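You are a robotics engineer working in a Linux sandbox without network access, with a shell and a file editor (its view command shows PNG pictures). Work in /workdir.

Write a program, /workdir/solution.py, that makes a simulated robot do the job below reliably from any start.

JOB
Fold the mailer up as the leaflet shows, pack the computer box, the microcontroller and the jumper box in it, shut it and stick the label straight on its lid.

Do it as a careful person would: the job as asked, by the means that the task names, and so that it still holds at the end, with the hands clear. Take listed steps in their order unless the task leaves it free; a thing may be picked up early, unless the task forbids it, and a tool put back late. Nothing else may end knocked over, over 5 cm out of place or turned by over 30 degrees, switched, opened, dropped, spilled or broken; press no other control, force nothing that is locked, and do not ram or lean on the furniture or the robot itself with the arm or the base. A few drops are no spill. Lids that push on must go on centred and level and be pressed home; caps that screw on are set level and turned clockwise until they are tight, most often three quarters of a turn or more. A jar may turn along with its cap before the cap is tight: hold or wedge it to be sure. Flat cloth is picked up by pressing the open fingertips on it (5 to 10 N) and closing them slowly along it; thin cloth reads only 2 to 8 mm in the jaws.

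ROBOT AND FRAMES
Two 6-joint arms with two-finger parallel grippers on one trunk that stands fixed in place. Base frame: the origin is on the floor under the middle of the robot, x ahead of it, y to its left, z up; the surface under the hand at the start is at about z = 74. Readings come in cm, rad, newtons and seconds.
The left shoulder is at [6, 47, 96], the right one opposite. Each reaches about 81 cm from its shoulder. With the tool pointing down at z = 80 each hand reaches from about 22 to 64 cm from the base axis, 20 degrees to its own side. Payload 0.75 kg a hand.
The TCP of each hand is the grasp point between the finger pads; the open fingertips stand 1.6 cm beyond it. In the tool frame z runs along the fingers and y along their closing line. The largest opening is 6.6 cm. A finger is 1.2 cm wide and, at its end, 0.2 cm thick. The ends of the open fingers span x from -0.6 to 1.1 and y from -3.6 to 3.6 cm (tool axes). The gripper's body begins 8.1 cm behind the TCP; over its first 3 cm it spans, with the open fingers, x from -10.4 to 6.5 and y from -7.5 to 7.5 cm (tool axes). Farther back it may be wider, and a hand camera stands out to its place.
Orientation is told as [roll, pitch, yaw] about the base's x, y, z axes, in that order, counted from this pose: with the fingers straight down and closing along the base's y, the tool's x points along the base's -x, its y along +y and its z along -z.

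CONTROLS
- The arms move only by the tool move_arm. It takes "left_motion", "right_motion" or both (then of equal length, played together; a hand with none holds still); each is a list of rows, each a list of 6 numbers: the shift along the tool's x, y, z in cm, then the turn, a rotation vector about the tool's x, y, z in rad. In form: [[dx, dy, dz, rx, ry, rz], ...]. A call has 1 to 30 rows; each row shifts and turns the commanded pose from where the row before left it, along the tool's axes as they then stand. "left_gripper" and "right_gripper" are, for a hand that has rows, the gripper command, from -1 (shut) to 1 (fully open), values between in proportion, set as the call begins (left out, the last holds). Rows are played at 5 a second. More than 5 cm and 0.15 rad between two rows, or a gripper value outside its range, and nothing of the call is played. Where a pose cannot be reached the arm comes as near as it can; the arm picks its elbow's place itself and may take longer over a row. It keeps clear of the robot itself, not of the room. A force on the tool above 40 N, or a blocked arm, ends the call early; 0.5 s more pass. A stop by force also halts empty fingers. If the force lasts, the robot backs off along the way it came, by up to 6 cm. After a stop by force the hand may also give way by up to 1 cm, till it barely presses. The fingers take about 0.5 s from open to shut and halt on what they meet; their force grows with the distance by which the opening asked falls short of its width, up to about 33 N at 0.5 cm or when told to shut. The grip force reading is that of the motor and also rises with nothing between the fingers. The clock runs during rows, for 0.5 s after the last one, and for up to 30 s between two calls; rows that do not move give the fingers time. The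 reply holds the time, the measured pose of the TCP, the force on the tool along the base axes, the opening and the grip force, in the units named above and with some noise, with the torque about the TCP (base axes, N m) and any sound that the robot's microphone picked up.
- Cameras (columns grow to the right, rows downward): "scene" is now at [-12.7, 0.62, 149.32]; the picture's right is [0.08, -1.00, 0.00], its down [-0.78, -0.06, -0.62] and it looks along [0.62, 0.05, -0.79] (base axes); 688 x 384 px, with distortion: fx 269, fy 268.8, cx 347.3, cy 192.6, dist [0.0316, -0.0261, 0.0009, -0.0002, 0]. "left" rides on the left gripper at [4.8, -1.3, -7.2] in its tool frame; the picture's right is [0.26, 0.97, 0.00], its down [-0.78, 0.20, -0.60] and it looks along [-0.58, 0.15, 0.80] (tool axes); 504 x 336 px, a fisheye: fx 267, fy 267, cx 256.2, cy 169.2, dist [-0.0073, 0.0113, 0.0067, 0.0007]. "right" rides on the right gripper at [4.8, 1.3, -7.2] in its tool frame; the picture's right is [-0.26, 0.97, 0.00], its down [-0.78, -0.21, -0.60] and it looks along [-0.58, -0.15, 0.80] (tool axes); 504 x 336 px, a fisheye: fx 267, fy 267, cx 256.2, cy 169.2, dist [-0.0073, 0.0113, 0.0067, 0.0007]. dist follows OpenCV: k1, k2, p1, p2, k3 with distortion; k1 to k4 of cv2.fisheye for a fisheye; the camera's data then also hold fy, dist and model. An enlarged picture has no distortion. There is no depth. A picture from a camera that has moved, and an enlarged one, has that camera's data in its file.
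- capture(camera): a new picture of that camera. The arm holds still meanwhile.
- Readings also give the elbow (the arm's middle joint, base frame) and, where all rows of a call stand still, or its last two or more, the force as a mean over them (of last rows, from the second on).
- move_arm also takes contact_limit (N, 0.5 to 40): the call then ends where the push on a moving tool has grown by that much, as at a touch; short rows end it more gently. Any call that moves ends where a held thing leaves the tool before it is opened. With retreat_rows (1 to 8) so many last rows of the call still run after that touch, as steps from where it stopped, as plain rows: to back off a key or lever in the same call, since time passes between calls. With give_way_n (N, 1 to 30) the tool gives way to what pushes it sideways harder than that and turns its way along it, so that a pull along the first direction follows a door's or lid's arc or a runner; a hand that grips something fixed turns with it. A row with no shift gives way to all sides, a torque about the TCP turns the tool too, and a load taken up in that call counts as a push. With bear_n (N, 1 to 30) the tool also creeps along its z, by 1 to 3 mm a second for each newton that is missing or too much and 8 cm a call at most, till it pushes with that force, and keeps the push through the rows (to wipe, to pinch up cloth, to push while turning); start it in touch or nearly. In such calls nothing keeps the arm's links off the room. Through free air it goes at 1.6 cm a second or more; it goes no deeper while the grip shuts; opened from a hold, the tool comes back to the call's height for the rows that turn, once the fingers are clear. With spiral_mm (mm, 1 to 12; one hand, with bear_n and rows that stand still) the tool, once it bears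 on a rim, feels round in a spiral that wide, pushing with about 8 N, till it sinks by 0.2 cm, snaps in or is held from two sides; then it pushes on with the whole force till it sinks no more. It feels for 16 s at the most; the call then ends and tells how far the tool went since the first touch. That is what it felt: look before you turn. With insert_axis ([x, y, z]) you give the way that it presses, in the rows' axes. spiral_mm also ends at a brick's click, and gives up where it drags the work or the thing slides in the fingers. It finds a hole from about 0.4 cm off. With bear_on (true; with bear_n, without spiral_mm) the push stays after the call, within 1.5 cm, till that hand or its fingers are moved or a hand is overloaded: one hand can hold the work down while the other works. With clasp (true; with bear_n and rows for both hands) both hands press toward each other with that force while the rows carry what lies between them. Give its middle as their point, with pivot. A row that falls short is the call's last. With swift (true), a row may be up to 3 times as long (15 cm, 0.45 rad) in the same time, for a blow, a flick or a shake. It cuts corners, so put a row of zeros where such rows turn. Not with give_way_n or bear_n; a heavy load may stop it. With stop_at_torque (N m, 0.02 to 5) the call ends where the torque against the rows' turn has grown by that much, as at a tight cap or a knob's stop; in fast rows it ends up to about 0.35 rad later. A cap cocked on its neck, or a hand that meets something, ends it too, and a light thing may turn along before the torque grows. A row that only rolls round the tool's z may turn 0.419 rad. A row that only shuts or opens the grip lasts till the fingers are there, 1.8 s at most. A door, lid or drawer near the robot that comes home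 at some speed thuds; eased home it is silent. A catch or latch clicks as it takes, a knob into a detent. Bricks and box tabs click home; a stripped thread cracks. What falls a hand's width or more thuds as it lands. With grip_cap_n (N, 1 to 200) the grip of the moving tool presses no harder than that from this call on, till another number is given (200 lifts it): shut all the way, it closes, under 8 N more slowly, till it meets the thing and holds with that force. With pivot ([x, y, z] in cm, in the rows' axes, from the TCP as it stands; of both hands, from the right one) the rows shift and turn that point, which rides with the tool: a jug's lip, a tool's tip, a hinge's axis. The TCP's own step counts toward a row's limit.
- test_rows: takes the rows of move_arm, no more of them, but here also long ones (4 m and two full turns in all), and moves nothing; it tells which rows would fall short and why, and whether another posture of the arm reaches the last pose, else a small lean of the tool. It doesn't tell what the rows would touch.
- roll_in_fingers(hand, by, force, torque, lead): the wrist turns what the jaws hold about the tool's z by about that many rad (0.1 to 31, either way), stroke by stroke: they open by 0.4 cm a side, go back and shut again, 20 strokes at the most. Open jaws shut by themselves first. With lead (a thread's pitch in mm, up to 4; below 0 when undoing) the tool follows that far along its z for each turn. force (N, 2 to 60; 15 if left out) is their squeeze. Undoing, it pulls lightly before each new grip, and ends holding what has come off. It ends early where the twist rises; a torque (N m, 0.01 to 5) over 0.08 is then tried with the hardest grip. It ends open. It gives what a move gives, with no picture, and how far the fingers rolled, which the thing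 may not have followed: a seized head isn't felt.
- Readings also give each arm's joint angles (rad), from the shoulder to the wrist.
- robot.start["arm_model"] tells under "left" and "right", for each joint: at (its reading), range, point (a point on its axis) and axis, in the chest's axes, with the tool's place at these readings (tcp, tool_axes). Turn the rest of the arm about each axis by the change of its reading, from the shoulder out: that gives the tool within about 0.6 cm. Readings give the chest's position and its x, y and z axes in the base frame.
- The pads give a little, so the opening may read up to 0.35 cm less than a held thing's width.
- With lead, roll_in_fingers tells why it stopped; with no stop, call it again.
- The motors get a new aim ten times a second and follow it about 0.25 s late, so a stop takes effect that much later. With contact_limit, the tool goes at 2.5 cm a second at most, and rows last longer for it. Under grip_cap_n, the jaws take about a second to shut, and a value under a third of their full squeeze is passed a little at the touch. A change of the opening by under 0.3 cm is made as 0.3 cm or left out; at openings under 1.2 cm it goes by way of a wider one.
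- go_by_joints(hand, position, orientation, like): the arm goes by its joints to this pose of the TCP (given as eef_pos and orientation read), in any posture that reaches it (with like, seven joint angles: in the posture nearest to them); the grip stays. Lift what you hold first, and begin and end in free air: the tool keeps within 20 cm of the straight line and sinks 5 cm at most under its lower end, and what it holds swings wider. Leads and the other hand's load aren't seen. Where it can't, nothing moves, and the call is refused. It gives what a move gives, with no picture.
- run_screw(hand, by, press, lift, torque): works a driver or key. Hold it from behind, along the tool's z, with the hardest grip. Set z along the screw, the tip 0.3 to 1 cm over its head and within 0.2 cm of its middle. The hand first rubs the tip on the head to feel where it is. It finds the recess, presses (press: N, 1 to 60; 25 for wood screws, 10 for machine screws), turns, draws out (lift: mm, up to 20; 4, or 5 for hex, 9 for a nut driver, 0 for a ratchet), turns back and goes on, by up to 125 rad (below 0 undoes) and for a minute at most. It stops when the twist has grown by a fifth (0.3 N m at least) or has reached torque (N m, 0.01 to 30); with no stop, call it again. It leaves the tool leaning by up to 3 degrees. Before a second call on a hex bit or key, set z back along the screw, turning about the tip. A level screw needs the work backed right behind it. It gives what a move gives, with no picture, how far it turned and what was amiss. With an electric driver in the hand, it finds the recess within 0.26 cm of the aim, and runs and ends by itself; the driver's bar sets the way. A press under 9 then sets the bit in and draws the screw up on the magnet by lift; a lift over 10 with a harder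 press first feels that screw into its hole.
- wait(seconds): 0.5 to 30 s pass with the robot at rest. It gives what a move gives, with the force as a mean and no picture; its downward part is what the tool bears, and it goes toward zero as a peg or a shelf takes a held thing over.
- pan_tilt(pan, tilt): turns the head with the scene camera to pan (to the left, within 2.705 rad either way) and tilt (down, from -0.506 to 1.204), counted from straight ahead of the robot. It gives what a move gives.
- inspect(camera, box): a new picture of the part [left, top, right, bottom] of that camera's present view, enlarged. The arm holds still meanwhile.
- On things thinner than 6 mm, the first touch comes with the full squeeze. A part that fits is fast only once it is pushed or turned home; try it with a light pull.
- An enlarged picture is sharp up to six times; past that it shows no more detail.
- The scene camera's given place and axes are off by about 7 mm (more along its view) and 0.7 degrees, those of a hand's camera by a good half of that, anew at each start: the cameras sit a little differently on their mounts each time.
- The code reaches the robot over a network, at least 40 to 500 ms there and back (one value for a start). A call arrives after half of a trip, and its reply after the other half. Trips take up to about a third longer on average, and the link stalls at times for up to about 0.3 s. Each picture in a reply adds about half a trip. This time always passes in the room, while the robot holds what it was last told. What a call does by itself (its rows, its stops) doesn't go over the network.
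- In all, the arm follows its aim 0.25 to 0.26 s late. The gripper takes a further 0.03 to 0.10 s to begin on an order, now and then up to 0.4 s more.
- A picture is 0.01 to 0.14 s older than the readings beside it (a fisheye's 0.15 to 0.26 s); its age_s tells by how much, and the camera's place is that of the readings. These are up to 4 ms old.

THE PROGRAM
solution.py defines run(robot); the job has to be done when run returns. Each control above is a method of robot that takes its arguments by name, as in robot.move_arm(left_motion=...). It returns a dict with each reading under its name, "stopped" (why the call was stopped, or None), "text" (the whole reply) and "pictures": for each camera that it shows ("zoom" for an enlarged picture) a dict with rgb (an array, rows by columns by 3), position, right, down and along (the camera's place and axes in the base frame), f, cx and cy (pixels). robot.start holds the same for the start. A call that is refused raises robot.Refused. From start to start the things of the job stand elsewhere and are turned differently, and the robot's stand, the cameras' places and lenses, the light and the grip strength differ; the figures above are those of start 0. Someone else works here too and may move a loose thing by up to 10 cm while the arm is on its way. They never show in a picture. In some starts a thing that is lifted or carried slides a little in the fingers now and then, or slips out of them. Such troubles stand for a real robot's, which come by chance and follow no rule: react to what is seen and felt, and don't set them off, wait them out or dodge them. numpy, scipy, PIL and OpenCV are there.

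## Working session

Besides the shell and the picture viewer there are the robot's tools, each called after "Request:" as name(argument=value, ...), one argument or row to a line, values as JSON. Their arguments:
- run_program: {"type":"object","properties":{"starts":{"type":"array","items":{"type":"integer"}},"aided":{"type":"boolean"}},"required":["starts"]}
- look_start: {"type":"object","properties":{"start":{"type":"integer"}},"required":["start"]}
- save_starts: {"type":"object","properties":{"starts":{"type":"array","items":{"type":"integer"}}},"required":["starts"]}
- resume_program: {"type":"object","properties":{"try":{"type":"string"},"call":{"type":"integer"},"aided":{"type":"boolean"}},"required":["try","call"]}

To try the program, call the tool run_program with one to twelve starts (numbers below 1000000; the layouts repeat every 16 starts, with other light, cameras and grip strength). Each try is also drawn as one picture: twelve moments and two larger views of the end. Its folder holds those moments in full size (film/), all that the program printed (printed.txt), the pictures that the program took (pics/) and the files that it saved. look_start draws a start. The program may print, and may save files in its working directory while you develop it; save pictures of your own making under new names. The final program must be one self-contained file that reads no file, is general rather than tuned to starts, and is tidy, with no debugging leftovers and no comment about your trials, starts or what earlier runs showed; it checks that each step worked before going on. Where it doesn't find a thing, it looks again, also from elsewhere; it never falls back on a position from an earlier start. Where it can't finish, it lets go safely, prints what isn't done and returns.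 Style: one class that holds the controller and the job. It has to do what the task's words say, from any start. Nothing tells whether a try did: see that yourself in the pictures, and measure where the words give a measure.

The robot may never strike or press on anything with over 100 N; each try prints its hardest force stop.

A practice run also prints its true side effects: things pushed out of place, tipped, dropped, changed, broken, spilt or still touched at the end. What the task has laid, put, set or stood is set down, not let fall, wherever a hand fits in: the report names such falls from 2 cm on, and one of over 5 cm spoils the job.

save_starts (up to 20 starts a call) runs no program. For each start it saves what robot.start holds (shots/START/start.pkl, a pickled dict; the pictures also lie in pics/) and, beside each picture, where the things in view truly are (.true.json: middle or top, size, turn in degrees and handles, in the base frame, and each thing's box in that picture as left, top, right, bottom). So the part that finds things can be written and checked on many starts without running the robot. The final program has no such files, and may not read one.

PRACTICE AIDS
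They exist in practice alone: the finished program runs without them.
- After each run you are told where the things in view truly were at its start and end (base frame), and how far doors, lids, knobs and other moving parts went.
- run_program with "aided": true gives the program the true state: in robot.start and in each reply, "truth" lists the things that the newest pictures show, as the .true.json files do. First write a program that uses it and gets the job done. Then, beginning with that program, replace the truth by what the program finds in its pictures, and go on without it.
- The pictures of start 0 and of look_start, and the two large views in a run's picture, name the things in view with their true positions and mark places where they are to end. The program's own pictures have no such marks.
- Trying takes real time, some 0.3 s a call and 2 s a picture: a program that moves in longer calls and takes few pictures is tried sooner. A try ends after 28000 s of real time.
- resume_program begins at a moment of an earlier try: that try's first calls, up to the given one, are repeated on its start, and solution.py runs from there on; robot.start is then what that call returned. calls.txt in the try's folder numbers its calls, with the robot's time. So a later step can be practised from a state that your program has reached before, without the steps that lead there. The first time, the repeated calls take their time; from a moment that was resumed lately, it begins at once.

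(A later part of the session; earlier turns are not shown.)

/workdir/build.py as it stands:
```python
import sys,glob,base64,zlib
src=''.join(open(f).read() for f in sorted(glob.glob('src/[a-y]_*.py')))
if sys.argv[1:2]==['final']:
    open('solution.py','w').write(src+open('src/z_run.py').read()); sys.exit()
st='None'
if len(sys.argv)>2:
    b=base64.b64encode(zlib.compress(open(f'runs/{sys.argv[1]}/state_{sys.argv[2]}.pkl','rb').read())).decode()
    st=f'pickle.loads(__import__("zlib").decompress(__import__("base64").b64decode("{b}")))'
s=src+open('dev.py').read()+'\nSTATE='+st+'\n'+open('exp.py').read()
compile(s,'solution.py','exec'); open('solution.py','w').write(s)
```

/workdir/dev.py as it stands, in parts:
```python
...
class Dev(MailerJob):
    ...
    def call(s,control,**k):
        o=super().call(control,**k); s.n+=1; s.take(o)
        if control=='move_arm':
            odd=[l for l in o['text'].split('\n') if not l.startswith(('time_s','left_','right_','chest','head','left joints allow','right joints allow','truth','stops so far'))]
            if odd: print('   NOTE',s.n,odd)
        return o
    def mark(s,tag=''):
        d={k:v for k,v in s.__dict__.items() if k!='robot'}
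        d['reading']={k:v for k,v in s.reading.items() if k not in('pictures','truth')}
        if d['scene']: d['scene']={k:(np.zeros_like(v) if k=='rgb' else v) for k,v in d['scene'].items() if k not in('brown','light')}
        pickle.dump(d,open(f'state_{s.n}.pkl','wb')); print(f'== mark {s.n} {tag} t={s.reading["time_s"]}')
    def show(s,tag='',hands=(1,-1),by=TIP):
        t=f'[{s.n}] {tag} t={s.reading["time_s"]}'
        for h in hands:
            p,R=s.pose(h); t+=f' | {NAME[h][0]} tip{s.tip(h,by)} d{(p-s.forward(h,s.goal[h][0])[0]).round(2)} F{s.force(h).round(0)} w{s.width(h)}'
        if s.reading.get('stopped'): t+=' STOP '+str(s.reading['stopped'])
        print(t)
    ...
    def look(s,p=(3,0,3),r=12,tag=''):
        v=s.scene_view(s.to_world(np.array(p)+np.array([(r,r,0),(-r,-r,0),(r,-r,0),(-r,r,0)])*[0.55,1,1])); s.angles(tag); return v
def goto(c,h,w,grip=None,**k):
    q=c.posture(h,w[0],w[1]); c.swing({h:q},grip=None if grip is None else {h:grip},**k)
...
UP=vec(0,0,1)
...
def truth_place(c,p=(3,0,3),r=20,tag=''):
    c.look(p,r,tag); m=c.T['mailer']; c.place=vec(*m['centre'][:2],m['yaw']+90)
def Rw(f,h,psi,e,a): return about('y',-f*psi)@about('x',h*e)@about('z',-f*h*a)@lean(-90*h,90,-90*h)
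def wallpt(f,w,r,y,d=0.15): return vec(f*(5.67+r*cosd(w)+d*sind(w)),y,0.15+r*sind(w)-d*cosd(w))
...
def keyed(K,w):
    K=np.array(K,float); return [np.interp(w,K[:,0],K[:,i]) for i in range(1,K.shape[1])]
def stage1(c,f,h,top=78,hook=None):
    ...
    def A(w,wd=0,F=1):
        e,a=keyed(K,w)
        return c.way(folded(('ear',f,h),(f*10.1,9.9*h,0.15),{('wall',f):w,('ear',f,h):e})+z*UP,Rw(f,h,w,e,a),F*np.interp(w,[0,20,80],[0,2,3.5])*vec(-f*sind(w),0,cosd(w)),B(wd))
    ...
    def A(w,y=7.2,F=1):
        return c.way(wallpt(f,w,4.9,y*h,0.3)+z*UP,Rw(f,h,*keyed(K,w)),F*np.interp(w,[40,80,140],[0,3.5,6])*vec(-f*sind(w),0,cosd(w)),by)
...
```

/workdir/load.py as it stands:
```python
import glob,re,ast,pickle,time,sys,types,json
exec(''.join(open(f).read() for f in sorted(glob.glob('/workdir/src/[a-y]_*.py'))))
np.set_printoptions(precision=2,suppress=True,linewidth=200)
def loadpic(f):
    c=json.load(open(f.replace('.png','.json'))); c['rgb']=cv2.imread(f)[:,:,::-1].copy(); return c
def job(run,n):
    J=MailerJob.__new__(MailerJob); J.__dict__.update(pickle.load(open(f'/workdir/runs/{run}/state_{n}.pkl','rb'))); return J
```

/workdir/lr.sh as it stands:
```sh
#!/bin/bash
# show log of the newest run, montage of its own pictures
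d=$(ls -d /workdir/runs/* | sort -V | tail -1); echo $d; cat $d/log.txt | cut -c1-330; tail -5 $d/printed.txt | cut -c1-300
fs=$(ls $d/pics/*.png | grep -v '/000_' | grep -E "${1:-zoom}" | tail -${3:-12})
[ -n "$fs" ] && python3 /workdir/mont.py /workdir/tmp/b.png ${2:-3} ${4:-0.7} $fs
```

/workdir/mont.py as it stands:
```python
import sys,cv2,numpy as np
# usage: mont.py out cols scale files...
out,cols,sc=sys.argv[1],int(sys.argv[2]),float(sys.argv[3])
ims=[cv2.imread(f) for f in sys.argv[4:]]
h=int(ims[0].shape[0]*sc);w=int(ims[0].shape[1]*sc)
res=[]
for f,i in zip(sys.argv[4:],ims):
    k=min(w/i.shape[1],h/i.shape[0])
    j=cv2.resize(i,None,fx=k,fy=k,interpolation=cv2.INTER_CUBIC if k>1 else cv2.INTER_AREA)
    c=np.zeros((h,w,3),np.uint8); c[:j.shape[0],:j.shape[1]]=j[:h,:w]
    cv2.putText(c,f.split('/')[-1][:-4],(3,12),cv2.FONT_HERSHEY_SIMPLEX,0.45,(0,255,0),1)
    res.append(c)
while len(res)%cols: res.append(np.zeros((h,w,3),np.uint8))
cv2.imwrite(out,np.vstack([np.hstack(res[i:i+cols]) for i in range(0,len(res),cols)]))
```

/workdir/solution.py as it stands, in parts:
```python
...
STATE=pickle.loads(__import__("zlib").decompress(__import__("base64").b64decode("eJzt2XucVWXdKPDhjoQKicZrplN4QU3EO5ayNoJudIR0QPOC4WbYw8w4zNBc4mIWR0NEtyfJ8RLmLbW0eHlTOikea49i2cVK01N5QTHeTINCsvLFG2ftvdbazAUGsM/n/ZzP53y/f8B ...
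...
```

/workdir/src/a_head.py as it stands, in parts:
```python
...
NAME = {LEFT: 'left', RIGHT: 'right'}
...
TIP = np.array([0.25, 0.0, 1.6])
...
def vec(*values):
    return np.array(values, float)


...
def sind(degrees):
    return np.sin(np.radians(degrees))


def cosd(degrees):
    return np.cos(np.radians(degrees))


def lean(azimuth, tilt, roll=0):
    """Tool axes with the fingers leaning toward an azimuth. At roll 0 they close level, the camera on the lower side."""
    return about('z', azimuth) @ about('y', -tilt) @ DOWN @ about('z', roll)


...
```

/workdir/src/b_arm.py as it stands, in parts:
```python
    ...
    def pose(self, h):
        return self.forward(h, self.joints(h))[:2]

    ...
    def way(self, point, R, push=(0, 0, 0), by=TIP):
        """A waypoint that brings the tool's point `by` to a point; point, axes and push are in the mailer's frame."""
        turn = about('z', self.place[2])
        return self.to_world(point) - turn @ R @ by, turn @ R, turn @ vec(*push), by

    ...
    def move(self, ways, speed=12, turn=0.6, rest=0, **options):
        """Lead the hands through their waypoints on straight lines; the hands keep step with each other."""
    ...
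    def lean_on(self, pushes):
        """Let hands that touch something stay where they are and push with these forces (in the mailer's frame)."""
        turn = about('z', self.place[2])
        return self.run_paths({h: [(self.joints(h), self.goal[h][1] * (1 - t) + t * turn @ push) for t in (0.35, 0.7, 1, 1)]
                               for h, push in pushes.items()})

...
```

```bash
cd /workdir && cat src/c_see.py && cat src/d_survey.py && cat chk.py && cat t3.py
```

```text
    # ---- pictures ----

    @staticmethod
    def camera(picture):
        return dict(rgb=picture['rgb'], position=vec(*picture['position']), fisheye=picture.get('model') == 'fisheye',
                    axes=np.c_[picture['right'], picture['down'], picture['along']], dist=list(picture.get('dist', [0] * 5)),
                    focus=vec(picture['f'], picture.get('fy', picture['f'])), centre=vec(picture['cx'], picture['cy']))

    def corrected(self, h, q, cam, offset, mount):
        """A hand's camera, moved from where it is read to where the joint offsets and its mount truly put it."""
        (p, R, _, _), (p2, R2, _, _) = self.forward(h, q), self.forward(h, q + offset)
        cam = shifted(cam, np.r_[R @ mount[:3], R @ mount[3:]])
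        return shifted(cam, np.r_[p2 - p, rotvec(R2 @ R.T)], p)

    def hand_view(self, h):
        cam = self.camera(self.call('capture', camera=NAME[h])['pictures'][NAME[h]])
        return self.corrected(h, self.joints(h) - self.offset[h], cam, self.offset[h], self.mount[h])

    def aim_head(self, pan, tilt):
        self.call('pan_tilt', pan=pan, tilt=tilt)
        self.scene = self.camera(self.call('capture', camera='scene')['pictures']['scene'])

    def scene_view(self, points):
        """An enlarged scene picture that holds all these points."""
        pixels, size = project(self.scene, points), vec(*self.scene['rgb'].shape[1::-1])
        half = size / 2 * np.clip((np.ptp(pixels, axis=0) / size).max(), 1 / 6, 1)
        middle = np.clip((pixels.min(0) + pixels.max(0)) / 2, half, size - half)
        box = [int(v) for v in np.r_[middle - half, middle + half]]
        return shifted(self.camera(self.call('inspect', camera='scene', box=box)['pictures']['zoom']), self.scene_error)

    @staticmethod
    def brownness(cam):
        """How much redder than blue each pixel is, and how bright."""
        if 'brown' not in cam:
            rgb = cv2.GaussianBlur(cam['rgb'].astype(np.float32), (0, 0), 0.8)
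            cam['light'] = rgb.sum(2)
            cam['brown'] = (rgb[..., 0] - rgb[..., 2]) / (cam['light'] + 30)
        return cam['brown'], cam['light']

    @staticmethod
    def outline_samples(step=0.6):
        """Points along the flat blank's outline and the outward normals there."""
        points, normals = [], []
        for a, b in zip(OUTLINE, OUTLINE[1:]):
            length, along = np.linalg.norm(b - a), unit(b - a + 1e-9)
            for d in np.linspace(0.4, length - 0.4, max(0, int((length - 0.4) / step))):
                points.append((*(a + along * d), CARD))
                normals.append((-along[1], along[0], 0))
        return np.array(points), np.array(normals)

    def match_outline(self, cam, place, reach):
        """Find where the card ends beside each point of the blank's outline: (points, pixels, pixel normals)."""
        brown, light = self.brownness(cam)
        points, normals = self.outline_samples()
        normals = normals @ about('z', place[2]).T
        points[((cam['position'] - self.to_world(points, place)) * normals).sum(1) > 0, 2] = 0
        world = self.to_world(points, place)
        pixels = project(cam, world)
        across = (project(cam, world + 0.1 * np.cross(normals, [0, 0, 1])) - pixels)[:, ::-1] * [-1, 1]
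        across /= np.linalg.norm(across, axis=1)[:, None] + 1e-9
        across *= np.sign(((project(cam, world + 0.1 * normals) - pixels) * across).sum(1))[:, None]
        steps = np.arange(-reach - 3, reach + 3.1, 0.5)
        line = pixels[:, None] + across[:, None] * steps[:, None]
        b, lit = sample(brown, line), sample(light, line) > 0.3 * np.percentile(light, 75)
        drop = (b[:, :-8] + b[:, 2:-6] - b[:, 6:-2] - b[:, 8:]) / 2 * lit[:, 8:] * lit[:, :-8]
        best = drop.argmax(1)
        good = (drop.max(1) > 0.04) & (best > 0) & (best < drop.shape[1] - 1)
        good &= (pixels > 4).all(1) & (pixels < vec(*brown.shape[::-1]) - 4).all(1)
        return points[good], (pixels + across * steps[best + 4][:, None])[good], across[good]

    def outline_misses(self, cam, place, matches):
        points, pixels, across = matches
        return ((project(cam, self.to_world(points, place)) - pixels) * across).sum(1)

    def search_blank(self, cam):
        """The flat blank's rough place, from its shape in a top view of the table."""
        x, y = np.meshgrid(np.arange(0, 85, 0.5), np.arange(-55, 55, 0.5), indexing='ij')
        brown, light = (sample(image, project(cam, np.c_[x.ravel(), y.ravel(), np.full(x.size, TABLE)])).reshape(x.shape)
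                        for image in self.brownness(cam))
        lit = light > 0.5 * np.percentile(light, 70)
        grey, card = np.percentile(brown[lit & (np.abs(y) < 30) & (x < 60)], [20, 80])
        vote = (np.clip(2 * (brown - grey) / (card - grey) - 1, -1, 1) * lit).astype(np.float32)
        best = (0, None)
        for yaw in range(-45, 46, 3):
            corners = OUTLINE @ about('z', yaw)[:2, :2].T * 2 + (48, 60)
            inside = cv2.fillPoly(np.zeros((116, 120), np.float32), [corners[:, ::-1].round().astype(np.int32)], 1)
            shape = 2 * inside - cv2.dilate(inside, np.ones((9, 9)))
            score = cv2.matchTemplate(vote, shape, cv2.TM_CCORR) / np.abs(shape).sum()
            i, j = np.unravel_index(score.argmax(), score.shape)
            if score[i, j] > best[0]:
                best = score[i, j], vec(x[i + 48, 0], y[0, j + 60], yaw)
        return best[1] if best[0] > 0.4 else None

    def fit_blank(self, cam, place):
        """The flat blank's exact place near a rough one, or None."""
        for reach in (14, 7, 3, 3):
            matches = self.match_outline(cam, place, reach)
            if len(matches[0]) < 40:
                return None
            fit = least_squares(lambda p: self.outline_misses(cam, p, matches), place, loss='cauchy', f_scale=reach / 3)
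            place = fit.x
        return place if (np.abs(fit.fun) < 2).sum() > 70 else None

    def fit_camera(self, cam):
        """Outline matches in a picture from a camera whose pose is known only to some degrees."""
        self.brownness(cam)
        turns = np.radians(np.mgrid[-9:10:3, -9:10:3, -9:10:3].reshape(3, -1).T)
        points, normals = self.outline_samples(1.5)
        inner, outer = (self.to_world(points + side * normals) for side in (-0.9, 0.9))

        def contrast(turn):
            moved = shifted(cam, np.r_[0, 0, 0, turn])
            a, b = project(moved, inner), project(moved, outer)
            lit = np.minimum(sample(cam['light'], a), sample(cam['light'], b)) > 0.3 * bright
            return (np.clip(sample(cam['brown'], a) - sample(cam['brown'], b), -0.1, 0.1) * lit).sum()

        bright, tries = np.percentile(cam['light'], 75), []
        for turn in sorted(turns, key=contrast)[-3:]:
            change = np.r_[0, 0, 0, turn]
            for reach in (20, 10, 5, 3):
                matches = self.match_outline(shifted(cam, change), self.place, reach)
                fit = least_squares(lambda c: np.r_[self.outline_misses(shifted(cam, c), self.place, matches), c[:3] / 2, c[3:] * 7],
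                                    change, loss='cauchy', f_scale=max(0.7, reach / 5), x_scale=[1, 1, 1, .03, .03, .03], max_nfev=8)
                change = fit.x
            tries.append(tuple(part[np.abs(fit.fun[:-6]) < 2] for part in matches))
        return max(tries, key=lambda matches: len(matches[0]))

    def solve_calibration(self, scene, shots):
        """Fit joint offsets, camera mounts and the blank's place to all pictures. Returns the share of points that fit."""
        spread = np.r_[[0.04] * 6, [0.3] * 3, [0.006] * 3]
        spread = np.r_[spread, spread, [0.5] * 3, [0.008] * 3, 3, 3, 5]
        start = np.r_[np.zeros(30), self.place]

        def cameras(z):
            arm = {LEFT: z[:12], RIGHT: z[12:24]}
            return [shifted(scene, z[24:30])] + [self.corrected(h, q, cam, arm[h][:6], arm[h][6:]) for h, q, cam in shots]

        def misses(z):
            parts = [self.outline_misses(cam, z[30:], found) for cam, found in zip(cameras(z), matches)]
            return np.concatenate(parts + [2 * (z - start) / spread])

        matches = [self.match_outline(scene, self.place, 4)] + [self.fit_camera(cam) for _, _, cam in shots]
        z = least_squares(misses, start, loss='soft_l1', f_scale=3, x_scale=spread, max_nfev=12).x
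        matches = [self.match_outline(cam, z[30:], 5) for cam in cameras(z)]
        fit = least_squares(misses, z, loss='soft_l1', x_scale=spread, max_nfev=8)
        z = fit.x
        for h, part in ((LEFT, z[:12]), (RIGHT, z[12:24])):
            self.goal[h] = self.goal[h][0] + part[:6] - self.offset[h], self.goal[h][1]
            self.offset[h], self.mount[h] = part[:6], part[6:]
        self.scene_error, self.place = z[24:30], z[30:]
        return min((np.abs(self.outline_misses(cam, self.place, found)) < 2.5).sum() / max(len(found[0]), 70)
                   for cam, found in zip(cameras(z), matches))

    # ---- getting to know the scene ----

    def blank_view(self, place):
        corners = [(x, y, 0) for x in (-14, 31) for y in (-25, 25)]
        return self.scene_view(self.to_world(corners, place))

    def find_blank(self):
        """The flat blank's place and an enlarged picture of it."""
        for pan, tilt in ((0, 0.9), (0.25, 0.8), (-0.25, 1.0)):
            self.aim_head(pan, tilt)
            rough = self.search_blank(shifted(self.scene, self.scene_error))
            if rough is not None:
                view = self.blank_view(rough)
                place = self.fit_blank(view, rough)
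                if place is not None:
                    return place, view
        raise Setback('the flat mailer was not found')

    def calibrate(self):
        """Look at the flat blank from several postures and work out where hands and cameras truly are."""
        views = [((0, 13, 14), 0, 0, 0), ((0, 18, 12), -95, 45, -90), ((2, 18, 12), -95, 45, 0), ((4, 14, 14), -90, 15, 90),
                 ((2, 15, 13), -60, 25, 0), ((2, 15, 14), -15, 30, 0)]
        for _ in range(3):
            for h in NAME:
                self.jump(h, vec(30, 30 * h, 100), DOWN)
            self.scene_error = np.zeros(6)
            self.place, scene = self.find_blank()
            middle, shots = vec(max(self.place[0], 32), np.clip(self.place[1], -8, 8), TABLE), []
            for point, azimuth, tilt, roll in views:
                axes = {h: lean(azimuth * h, tilt, roll * h) for h in NAME}
                targets = {h: self.posture(h, middle + vec(1, h, 1) * point - axes[h] @ TIP, axes[h]) for h in NAME}
                targets = {h: q for h, q in targets.items() if q is not None}
                self.swing(targets, rest=1)
                for h in targets:
                    picture = self.call('capture', camera=NAME[h])['pictures'][NAME[h]]
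                    shots.append((h, self.joints(h) - self.offset[h], self.camera(picture)))
            if self.solve_calibration(scene, shots) > 0.7:
                return
        raise Setback('the hands could not be calibrated on the blank')
# offline clearance checker (dev only)
from load import *
def polypts(poly,step=0.4):
    P=np.array(poly,float); lo,hi=P.min(0),P.max(0)
    G=np.mgrid[lo[0]:hi[0]:step*2,lo[1]:hi[1]:step*2].reshape(2,-1).T
    G=[g for g in G if cv2.pointPolygonTest(P.astype(np.float32),tuple(map(float,g)),False)>0]
    for a,b in zip(P,np.roll(P,-1,0)): G+=list(np.linspace(a,b,int(np.linalg.norm(b-a)/step)+2))
    return np.c_[np.array(G),np.full(len(G),0.15)]
PTS={k:polypts(v[3]) for k,v in PANELS.items()}
def boxd(X,lo,hi):
    d=np.maximum(lo-X,X-hi); return np.linalg.norm(np.maximum(d,0),axis=1)+np.minimum(d.max(1),0)
def parts(h,w):
    P={'rail':((-3.2,-7.6,-10),(2,7.6,-7.7)),'cam':((2,-1.3*h-1.4,-9.6),(6.4,-1.3*h+1.4,-7.3)),'d405':((-10.4,-2.6,-14),(-4,2.6,-10)),'body':((-4,-2.6,-22),(2.5,2.6,-10))}
    return P
def fingerbox(z,w,s):
    t=np.clip((1.6-z)/6.9,0,1); x0=-0.15-2.65*t; x1=0.9+1.9*t; a=w/2+0.45*t; b=w/2+0.25+2.75*t
    return (x0,x1,a,b) if s>0 else (x0,x1,-b,-a)
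def handsdf(X,h,w):
    out={k:boxd(X,np.array(a),np.array(b)) for k,(a,b) in parts(h,w).items()}
    for s in (1,-1):
        x0,x1,y0,y1=fingerbox(X[:,2],w,s); n=len(X)
        out['f%+d'%s]=boxd(X,np.c_[x0,y0,np.full(n,-7.7)],np.c_[x1,y1,np.full(n,1.6)])*0.93
    return out
def handpts(h,w):
    out={}
    for k,(a,b) in parts(h,w).items():
        out[k]=np.array(np.meshgrid(*[np.linspace(a[i],b[i],int((b[i]-a[i])/1.5)+2) for i in range(3)])).reshape(3,-1).T
    for s in (1,-1):
        L=[]
        for z in np.linspace(1.6,-7.7,12):
            x0,x1,y0,y1=fingerbox(z,w,s); L+=[(x,y,z) for x in (x0,(x0+x1)/2,x1) for y in (y0,y1)]
        out['f%+d'%s]=np.array(L)
    return out
J=job('024_start3',23); J.offset={h:np.zeros(6) for h in NAME}
def clear(hands,angles,place=(33.7,0,0),lim=1.2,skip=(),boxes={},bend=1):
    """hands: {h:(point,R,by,width)} in mailer frame -> string of near misses"""
    J.place=vec(*place); out=[]; W={}
    for h,(pt,R,by,w) in hands.items():
        p=vec(*pt)-R@by; hp={k:v@R.T+p for k,v in handpts(h,w).items()}; W[h]=(p,R,w,hp); near=[]
        for k in PANELS:
            X=(folded(k,PTS[k],angles)-p)@R
            for part,d in handsdf(X,h,w).items():
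                if d.min()-0.15<lim and k not in skip: near.append((d.min()-0.15,f'{part}/{k}'))
        for part,X in hp.items():
            if X[:,2].min()<lim+1 and part[0]!='f': near.append((X[:,2].min(),f'{part}/table'))
            d=boxd(J.to_world(X),vec(-50,-60,77.2),vec(17.8,60,83.2)).min()
            if d<lim+0.5: near.append((d,f'{part}/DECK'))
            for n,(lo,hi) in boxes.items():
                d=boxd(X,vec(*lo),vec(*hi)).min()
                if d<lim: near.append((d,f'{part}/{n}'))
        wp=J.way(pt,R,by=by); q=J.posture(h,wp[0],wp[1],bend)
        if q is None: near.append((-9,'UNREACHABLE'))
        else:
            pl=J.forward(h,q)[2]; arm=np.linspace(pl[2],pl[4],12)
            d=boxd(arm,vec(-50,-60,77.2),vec(17.8,60,83.2)).min()-3.5
            if d<lim: near.append((d,'arm/DECK'))
            if abs(q[4])<0.2: near.append((0,'SINGULAR'))
        out.append(NAME[h][0]+('' if q is None else '[%.1f %.1f %.1f]'%tuple(q[3:]))+' '+' '.join(f'{n}:{d:.1f}' for d,n in sorted(near)).replace("'",'').replace(', ',','))
    if len(W)==2:
        p,R,w,_=W[1]; d=min((v.min(),a+'/'+b) for b,X in W[-1][3].items() for a,v in handsdf((X-p)@R,1,w).items())
        out.append('hands %.1f %s'%d)
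    return ' | '.join(out)
def wallpt(f,w,r,y,d=0.15): return vec(f*(5.67+r*cosd(w)+d*sind(w)),y,0.15+r*sind(w)-d*cosd(w))
from chk import *
import itertools
def first(h,pt,R,wd,f,other,keys,ws=range(70,142,4)):
    p=vec(*pt)-R@TIP
    for w in ws:
        A={('wall',f):w,('wall',-f):other}
        for k in keys:
            X=(folded(k,PTS[k],A)-p)@R
            for part,v in handsdf(X,h,wd).items():
                if v.min()<0.35: return w,part
    return 150,''
h=-1
res=[]
for x,y,az,tilt,roll,wd in itertools.product((-3,-2),(-5,-6),(90,75,60,45),(38,43,48),(0,180),(4.5,)):
    R=lean(az,tilt,roll); pt=(x,y,0.3+0.5*sind(tilt)); p=vec(*pt)-R@TIP
    hp={k:v@R.T+p for k,v in handpts(h,wd).items()}
    low=min(X[:,2].min() for k,X in hp.items() if k[0]!='f')
    if low<1.4: continue
    J.place=vec(32,0,0); deck=min(boxd(J.to_world(X),vec(-50,-60,77.2),vec(17.8,60,83.2)).min() for X in hp.values())
    res.append((first(h,pt,R,wd,1,0,(('wall',1),('ear',1,-1))),first(h,pt,R,wd,1,0,('lid','tuck')),first(h,pt,R,wd,1,0,(('wing',-1),)),(x,y,az,tilt,roll),round(low,1),round(deck,1)))
res.sort(key=lambda r:-(min(r[0][0],140)*2+min(r[1][0],140)+min(r[2][0],140)*0.7))
for r in res[:22]: print(*r)
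```

View /workdir/start0/pics/000_scene.png

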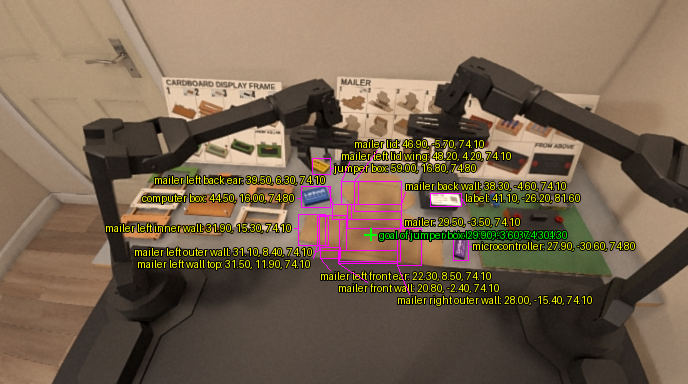

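```bash
cd /workdir && cat >> dev.py <<'EOF'
def pin3(c,h,pt,R,width,F=16):
    goto(c,h,c.way((*pt,9),R),grip=width)
    low=0.35+0.5*np.hypot(R[0,2],R[1,2])
    c.move({h:[c.way((*pt,1.5),R)]},speed=12)
    c.move({h:[c.way((*pt,low),R,-3*UP)]},speed=4,rest=1)
    c.lean_on({h:-F*UP}); c.show('pinned',(h,))
def unpin(c,h,z=9):
    p,R=c.pose(h); c.lean_on({h:0*UP}); c.move({h:[(p+z*UP,R,vec(0,0,0),TIP)]},speed=15)
S2K={1:[(22,22,34,10),(60,35,18,18),(90,50,0,30),(115,70,-12,28),(140,85,-18,28)],-1:[(24,15,36,0),(60,40,22,20),(90,55,10,38),(140,62,0,42)]}
def wall(c,f,h,top=138,hold=20):
    by=vec(0.35,3.45*h,1.5); K=S2K[f]
    def hook(A):
        c.move({h:[A(w,0,0) for w in (65,52,40,32)]},speed=7)
        c.move({h:[A(30,2.2,0)]},grip={h:2.2},rest=1,grip_cap_n=200)
        def B(w,y=7.2,F=1):
            return c.way(wallpt(f,w,4.9,y*h,0.3),Rw(f,h,*keyed(K,w)),F*np.interp(w,[40,80,140],[0,3.5,6])*vec(-f*sind(w),0,cosd(w)),by)
        c.move({h:[B(22,10)]},grip={h:6.6},speed=4); c.show('open',(h,),by); c.look((0,0,4),20)
        c.move({h:[B(22)]},speed=6); c.show('in',(h,),by); c.look((0,0,4),20)
        for ws in ((35,45,55,65),(75,85,95),(105,115,127,top)):
            c.move({h:[B(w) for w in ws]},speed=5,rest=1); c.show(f'w{ws[-1]}',(h,-h),by); c.look((0,0,4),20)
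        c.call('wait',seconds=hold); c.look((0,0,4),20)
        c.move({h:[B(w,F=0) for w in (125,110,95,80,62)]+[B(62,16,0)]},speed=8); truth_place(c,tag='done')
    stage1(c,f,h,hook=hook)
EOF
cat > exp.py <<'EOF'
def run(robot):
    c=Dev(robot,STATE); h=1
    c.move({k:c.way((0,18*k,12),lean(-90*k,30,0)) for k in NAME})
    pin3(c,-h,(-2.5,-5*h),lean(77*h,41,180),4.5); truth_place(c,tag='pin')
    wall(c,1,h); c.mark('back')
    unpin(c,-h)
    pin3(c,-h,(2.6,-4.5*h),lean(0,12,180),5); truth_place(c,tag='pin')
    wall(c,-1,h); c.mark('front')
EOF
python3 build.py 033_start9 28
```

```text
(no output)
```

Request:
resume_program(
  try="033_start9",
  call=28,
  aided=true,
)

```text
start 9: the program ran to its end; ended at 207 s after 84 calls; force stops 0; side effects: parcel is still touched; picture: runs/037_start9/film.png
truly, at the start (base frame, cm): mailer middle [32.7, 7.8, 74.1], turned -99.0 degrees; computer box middle [52.4, 25.5, 74.8], turned -31.0 degrees; mailer inside top [33.1, 7.7, 74.3], turned -99.0 degrees; microcontroller middle [42.0, -11.7, 74.8], turned -8.0 degrees; jumper box middle [65.5, 31.0, 74.8], turned -8.0 degrees; label middle [47.4, -18.1, 81.6], turned -85.0 degrees; mailer right inner wall middle [29.9, -10.9, 74.1], turned to 0.0 degrees (shut 90.0, open 0.0); mailer right wall top middle [30.4, -7.5, 74.1], turned to 0.0 degrees (shut 90.0, open 0.0); mailer right outer wall middle [30.9, -4.1, 74.1], turned to -0.0 degrees (shut 90.0, open 0.0); mailer right back ear middle [39.6, -4.4, 74.1], turned to 0.0 degrees (shut 90.0, open 0.0); mailer right front ear middle [22.5, -1.8, 74.1], turned to -0.0 degrees (shut 90.0, open 0.0); mailer right lid wing middle [48.5, -4.7, 74.1], turned to 0.0 degrees (shut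 90.0, open 0.0); label feeder middle [53.5, -17.5, 77.7], turned -85.0 degrees; mailer back wall middle [41.4, 6.5, 74.1], turned to -0.0 degrees (shut 90.0, open 0.0); mailer front wall middle [24.0, 9.1, 74.1], turned to 0.0 degrees (shut 90.0, open 0.0); mailer lid middle [49.9, 5.2, 74.1], turned to -0.0 degrees (shut 90.0, open 0.0)
truly, at the end (base frame, cm): mailer middle [34.1, 4.0, 74.1], turned -96.0 degrees; computer box middle [52.4, 25.5, 74.8], turned -31.0 degrees; mailer inside top [34.5, 4.0, 74.3], turned -96.0 degrees; microcontroller middle [42.1, -12.8, 74.8], turned -4.0 degrees; jumper box middle [65.5, 31.0, 74.8], turned -8.0 degrees; label middle [47.4, -18.1, 81.6], turned -85.0 degrees; mailer left front ear middle [28.5, 15.4, 77.1], turned to 20.6 degrees (shut 90.0, open 0.0); mailer right outer wall middle [32.9, -7.9, 74.2], turned to 0.5 degrees (shut 90.0, open 0.0); mailer back wall middle [41.8, 3.2, 76.5], turned to 47.8 degrees (shut 90.0, open 0.0); mailer right back ear middle [40.6, -7.7, 76.4], turned to 0.2 degrees (shut 90.0, open 0.0); mailer front wall middle [26.7, 4.7, 76.7], turned to 55.8 degrees (shut 90.0, open 0.0); mailer right front ear middle [25.7, -6.2, 76.7], turned to 1.2 degrees (shut 90.0, open 0.0); mailer right wall top middle [32.5, -11.4, 74.2], turned to -0.1 degrees (shut 90.0, open 0.0); mailer left wall top middle [35.6, 19.4, 74.2], turned to 1.0 degrees (shut 90.0, open 0.0); mailer left outer wall middle [35.2, 15.9, 74.1], turned to 0.0 degrees (shut 90.0, open 0.0); mailer left inner wall middle [35.9, 22.8, 74.2], turned to -0.0 degrees (shut 90.0, open 0.0)
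truly, parts that move: mailer right inner wall turns from 90 (shut) to 0 (open) degrees: 0 at the start, 0 to 0 on the way, -0 at the end; mailer right wall top turns from 90 (shut) to 0 (open) degrees: 0 at the start, -0.1 to 0 on the way, -0.1 at the end; mailer right outer wall turns from 90 (shut) to 0 (open) degrees: -0 at the start, -0 to 1.9 on the way, 0.5 at the end; mailer right back ear turns from 90 (shut) to 0 (open) degrees: 0 at the start, 0 to 0.3 on the way, 0.2 at the end; mailer right front ear turns from 90 (shut) to 0 (open) degrees: -0 at the start, -0 to 1.5 on the way, 1.2 at the end; mailer right lid wing turns from 90 (shut) to 0 (open) degrees: 0 at the start, 0 to 0 on the way, 0 at the end; mailer back wall turns from 90 (shut) to 0 (open) degrees: -0 at the start, -0 to 96.4 on the way, 47.8 at the end; mailer front wall turns from 90 (shut) to 0 (open) degrees: 0 at the start, 0 to 96.7 on the way, 55.8 at the end
```

```bash
cd /workdir && ./lr.sh zoom 4 24 0.55
```

```text
/workdir/runs/037_start9
[33] pinned t=46.7 | r tip[-2.63 -4.83  0.57] d[ 0.05  0.06 -0.07] F[-4. -8. 23.] w4.48
   [34] pin mailer [33.5, 3.3, 74.1] -4.0 0 {}
[36] land t=51.7 | l tip[ 8.18 14.63  0.02] d[-0.11  0.18  0.01] F[-8.  7. 11.] w6.59
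[37] edge t=54.0 | l tip[ 8.1  13.7  -0.01] d[-0.21  0.03 -0.07] F[-4. 10.  3.] w6.59
[38] top t=58.0 | l tip[ 7.56 10.87  3.93] d[-0.81 -0.54 -0.32] F[-2.  3. -1.] w6.59
   [40] prised mailer [33.6, 3.3, 74.1] -5.0 0 {'Lback ear': 3.2}
[42] land t=62.0 | l tip[ 8.18 14.51  0.04] d[-0.1   0.07  0.04] F[-7.  7. 13.] w6.59
[43] edge t=64.3 | l tip[ 8.18 13.67 -0.04] d[-0.14  0.01 -0.11] F[-3.  9.  4.] w6.59
[44] top t=68.3 | l tip[ 7.71 11.35  3.79] d[-0.63 -0.07 -0.49] F[-2.  3. -2.] w6.59
   [46] prised mailer [33.7, 3.3, 74.1] -5.0 0 {'Lback ear': 24.7}
[48] in t=73.9 | l tip[10.14 10.12  0.8 ] d[ 0.06  0.2  -0.05] F[-5.  4.  2.] w4.41
[50] pinch t=76.2 | l tip[10.09  9.41  1.14] d[-0.02 -0.01 -0.09] F[-0. -1.  3.] w0.25
   [51]  mailer [33.7, 3.3, 74.1] -5.0 0 {'Lback ear': 44.6}
[52] top t=80.6 | l tip[ 6.06 10.01  4.54] d[ 0.1   0.25 -0.11] F[ 7. -0. -7.] w0.34
   [53]  mailer [33.4, 3.5, 74.4] -3.0 1 {'Router': 1.9, 'Rfront ear': 1.5, 'Lback ear': 28.1}
[56] open t=85.1 | l tip[10.1  10.23  1.72] d[-0.2   0.23  0.01] F[-4.  2.  2.] w6.55
   [57]  mailer [33.5, 3.5, 74.1] -4.0 0 {'Router': 0.8, 'Rfront ear': 1.4, 'back': 28.7, 'Lback ear': 25.9}
[58] in t=86.6 | l tip[10.33  7.69  1.69] d[ 0.08  0.46 -0.02] F[-3.  4.  2.] w6.59
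   [59]  mailer [33.5, 3.5, 74.1] -4.0 0 {'Router': 0.8, 'Rfront ear': 1.4, 'back': 29.8, 'Lback ear': 28.3}
[60] w65 t=88.8 | l tip[8.17 7.33 4.45] d[ 0.16  0.12 -0.02] F[-1.  2.  1.] w6.59 | r tip[ 0.5  -5.58  0.69] d[ 0.01  0.26 -0.07] F[-1. -3. 20.] w4.5
   [61]  mailer [33.5, 3.5, 74.1] -4.0 0 {'Router': 0.7, 'Rfront ear': 1.4, 'back': 66.0, 'Lback ear': 26.1}
[62] w95 t=91.0 | l tip[5.76 7.49 5.1 ] d[0.24 0.27 0.04] F[ 6. -1. -1.] w6.59 | r tip[ 0.35 -5.41  0.75] d[-0.13  0.42 -0.02] F[-2. -2. 18.] w4.48
   [63]  mailer [33.1, 3.7, 74.1] -1.0 0 {'Router': 0.7, 'Rfront ear': 1.4, 'back': 84.5, 'Lback ear': 26.1}
[64] w138 t=93.5 | l tip[3.67 7.62 4.38] d[1.37 0.23 0.63] F[11.  1.  4.] w6.59 | r tip[ 0.2  -5.32  0.76] d[-0.27  0.51 -0.01] F[-3. -1. 19.] w4.48
   [65]  mailer [32.5, 3.9, 74.1] 2.0 0 {'Rfront ear': 1.4, 'back': 95.6, 'Lback ear': 25.8}
   [67]  mailer [32.4, 3.9, 74.2] 3.0 0 {'Rfront ear': 1.3, 'back': 96.4, 'Lback ear': 23.0}
   [69] done mailer [32.6, 3.8, 74.1] 2.0 0 {'Rfront ear': 1.3, 'back': 50.5, 'Lback ear': 22.9}
== mark 69 back t=118.7
[76] pinned t=135.0 | r tip[ 2.49 -4.75  0.27] d[ 0.   -0.   -0.04] F[ 1.  2. 20.] w5.0
   [77] pin mailer [32.7, 4.0, 74.1] 2.0 0 {'Rfront ear': 1.3, 'back': 49.5, 'Lback ear': 22.9}
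[79] land t=140.5 | l tip[-8.52 14.67  0.05] d[-0.24  0.19  0.03] F[-3.  7. 10.] w6.59
[80] edge t=142.8 | l tip[-8.67 13.64  0.02] d[-0.39 -0.04 -0.04] F[-1.  8.  3.] w6.59
[81] top t=146.9 | l tip[-8.8  11.63  3.89] d[-0.52  0.15 -0.4 ] F[-1.  1. -2.] w6.55
   [83] prised mailer [32.6, 4.0, 74.1] 2.0 0 {'Rfront ear': 1.3, 'back': 49.5, 'Lfront ear': 5.6}
[85] land t=150.9 | l tip[-8.39 14.78 -0.04] d[-0.1   0.31 -0.06] F[-3.  9. 15.] w6.59
[86] edge t=153.1 | l tip[-8.6  13.42  0.02] d[-0.32 -0.25  0.06] F[-1.  5.  2.] w6.59
[87] top t=157.2 | l tip[-8.65 11.87  3.75] d[-0.37  0.38 -0.46] F[-0.  5. -2.] w6.59
   [89] prised mailer [32.6, 3.9, 74.1] 2.0 0 {'Rfront ear': 1.3, 'back': 49.4, 'Lfront ear': 20.9}
[91] in t=162.8 | l tip[-10.34  10.21   0.65] d[-0.23  0.28 -0.12] F[-3.  4.  1.] w4.37
[93] pinch t=165.7 | l tip[-10.1    9.37   1.23] d[ 0.01 -0.06  0.07] F[ 0. -2.  0.] w0.19
   [94]  mailer [32.6, 4.0, 74.1] 2.0 0 {'Rfront ear': 1.3, 'back': 49.4, 'front': 1.2, 'Lfront ear': 46.5}
[95] top t=169.4 | l tip[-6.08  9.97  4.54] d[-0.06  0.19 -0.03] F[-5.  2.  0.] w0.4
   [96]  mailer [32.6, 4.0, 74.1] 2.0 0 {'Rfront ear': 1.3, 'back': 49.4, 'front': 68.7, 'Lfront ear': 28.8}
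[99] open t=174.0 | l tip[-10.16   9.86   1.84] d[ 0.15 -0.13  0.14] F[ 2. -0.  3.] w6.55
   [100]  mailer [32.6, 4.0, 74.1] 2.0 0 {'Rfront ear': 1.3, 'back': 49.3, 'front': 30.9, 'Lfront ear': 23.6}
[101] in t=175.4 | l tip[-10.5    7.4    1.68] d[-0.15  0.18 -0.04] F[-3.  4.  3.] w6.55
   [102]  mailer [32.6, 4.0, 74.1] 2.0 0 {'Rfront ear': 1.3, 'back': 49.3, 'front': 30.9, 'Lfront ear': 32.9}
[103] w65 t=178.1 | l tip[-8.28  7.19  4.47] d[-0.25 -0.02 -0.01] F[-0. -3. -8.] w6.59 | r tip[ 2.68 -8.24  0.52] d[0.08 0.06 0.08] F[-0. -1. 19.] w5.0
   [104]  mailer [32.7, 4.0, 74.1] 2.0 0 {'Rfront ear': 1.3, 'back': 49.3, 'front': 64.0, 'Lfront ear': 25.0, 'Lback ear': 22.9}
[105] w95 t=180.2 | l tip[-5.75  7.15  5.13] d[-0.19 -0.05  0.06] F[-4.  2. -2.] w6.57 | r tip[ 2.67 -8.23  0.41] d[ 0.07  0.06 -0.02] F[ 0.  0. 18.] w5.0
   [106]  mailer [32.8, 4.0, 74.1] 1.0 0 {'Rfront ear': 1.3, 'back': 49.2, 'front': 89.0, 'Lfront ear': 24.0, 'Lback ear': 22.9}
[107] w138 t=182.1 | l tip[-3.41  7.18  3.46] d[-1.11 -0.14 -0.22] F[-12.   4.   8.] w6.59 | r tip[ 3.04 -8.48  0.42] d[ 0.48 -0.17 -0.01] F[ 1.  0. 17.] w5.0
   [108]  mailer [33.9, 4.0, 74.1] -5.0 0 {'Rfront ear': 1.2, 'back': 47.8, 'front': 95.9, 'Lwall top': 1.1, 'Lfront ear': 23.7, 'Lback ear': 22.9}
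   [110]  mailer [34.0, 4.0, 74.1] -6.0 0 {'Rfront ear': 1.2, 'back': 47.8, 'front': 96.7, 'Lwall top': 1.0, 'Lfront ear': 20.6, 'Lback ear': 22.9}
   [112] done mailer [34.1, 4.0, 74.1] -6.0 0 {'Rfront ear': 1.2, 'back': 47.8, 'front': 55.8, 'Lwall top': 1.0, 'Lfront ear': 20.6}
== mark 112 front t=206.6
```

View /workdir/tmp/b.png

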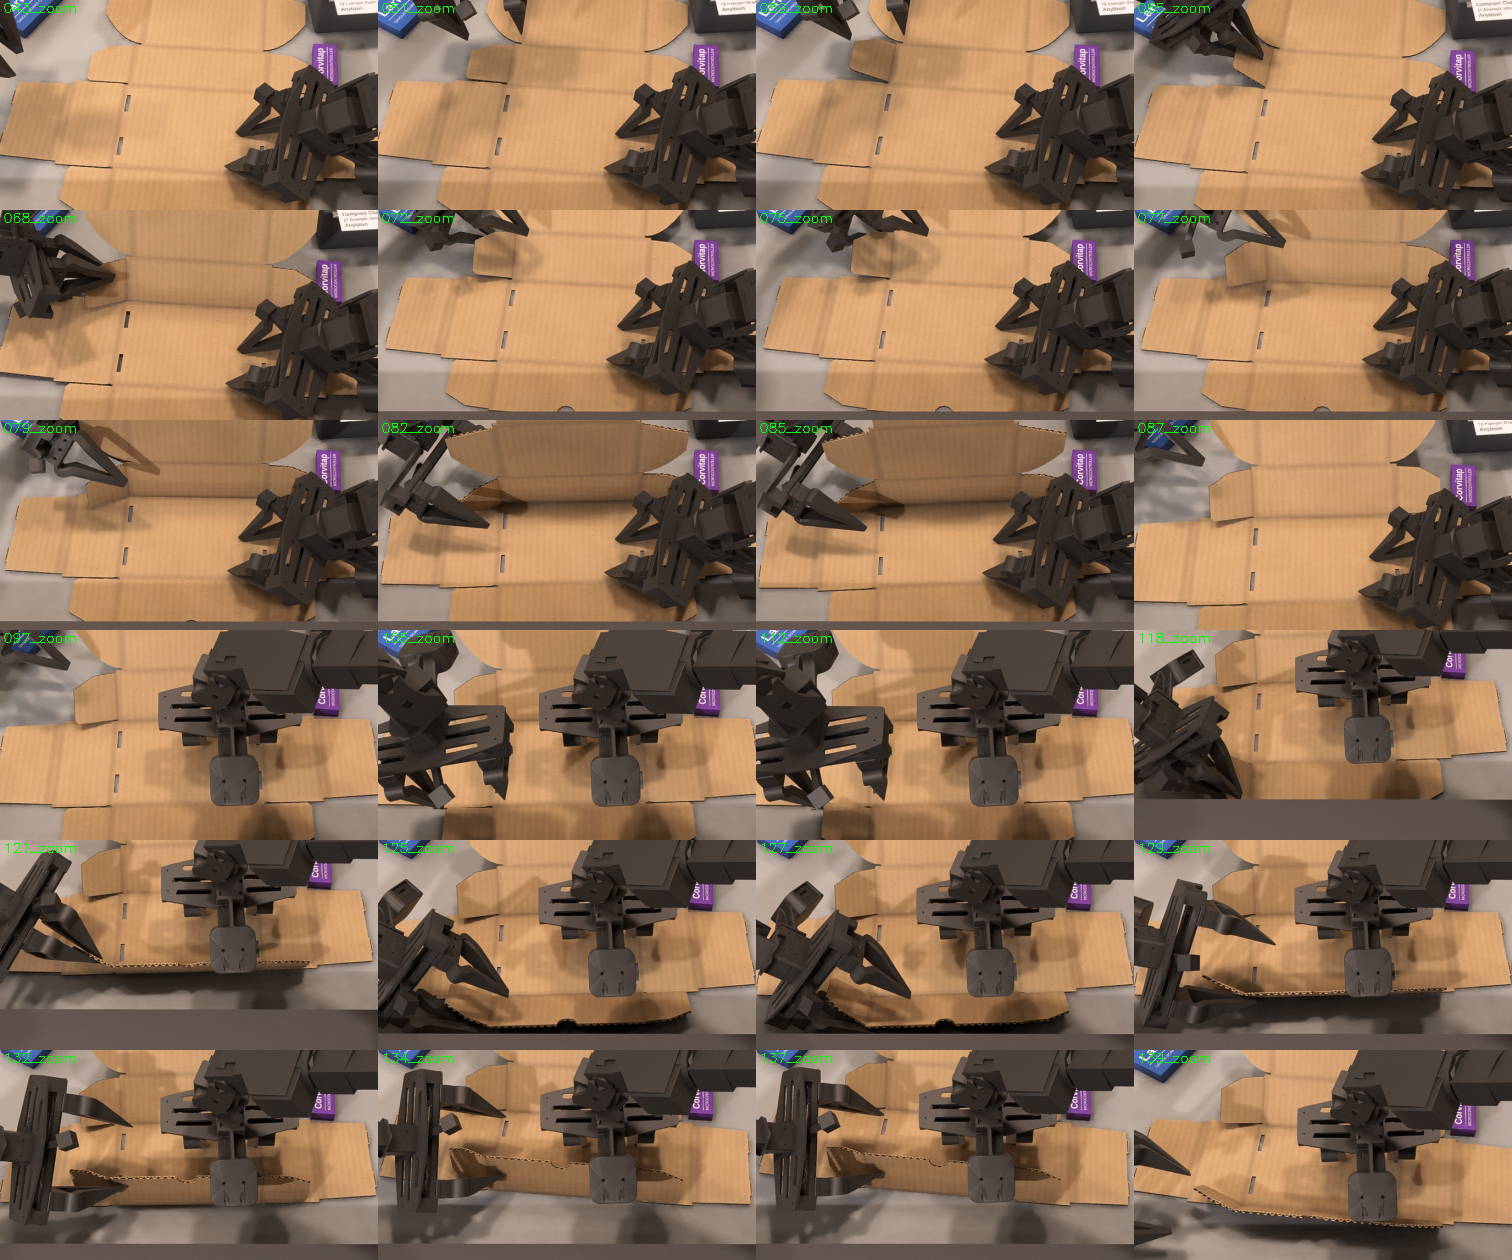

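```bash
cd /workdir && ls runs | tr '\n' ' '; ls runs/037_start9 | head -20; grep -hoE "'[A-Za-z ]+': (9[0-9]|1[0-9][0-9])\.[0-9]" runs/*/log.txt | sort | uniq -c | sort -k3 | awk '{print}' | head -40; grep -lE "': 1[0-9][0-9]\.[0-9]" runs/*/log.txt runs/*/printed.txt
```

```text
002_start1 003_start0 004_start0 005_start3 006_start3 007_start3 008_start3 009_start3 010_start3 011_start20 011_start3 012_start3 013_start3 014_start3 015_start3 016_start3 017_start3 018_start3 019_start1 019_start12 019_start3 020_start3 021_start3 022_start3 023_start3 024_start12 024_start2 024_start3 024_start9 025_start9 026_start2 026_start21 026_start9 027_start9 028_start9 029_start9 030_start3 031_start3 032_start3 033_start9 034_start9 035_start9 036_start9 037_start9 calls.txt
film
film.png
log.txt
pics
printed.txt
solution.py
state_112.pkl
state_69.pkl
      1 'Router': 114.2
      1 'Router': 137.2
      1 'Router': 139.1
      1 'Router': 139.4
      1 'Router': 139.7
      1 'Router': 142.2
      1 'back': 95.6
      1 'front': 95.9
      1 'back': 96.4
      1 'front': 96.7
      1 'Router': 97.4
      1 'Lback ear': 114.4
runs/017_start3/log.txt
runs/018_start3/log.txt
runs/028_start9/log.txt
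runs/003_start0/printed.txt
```

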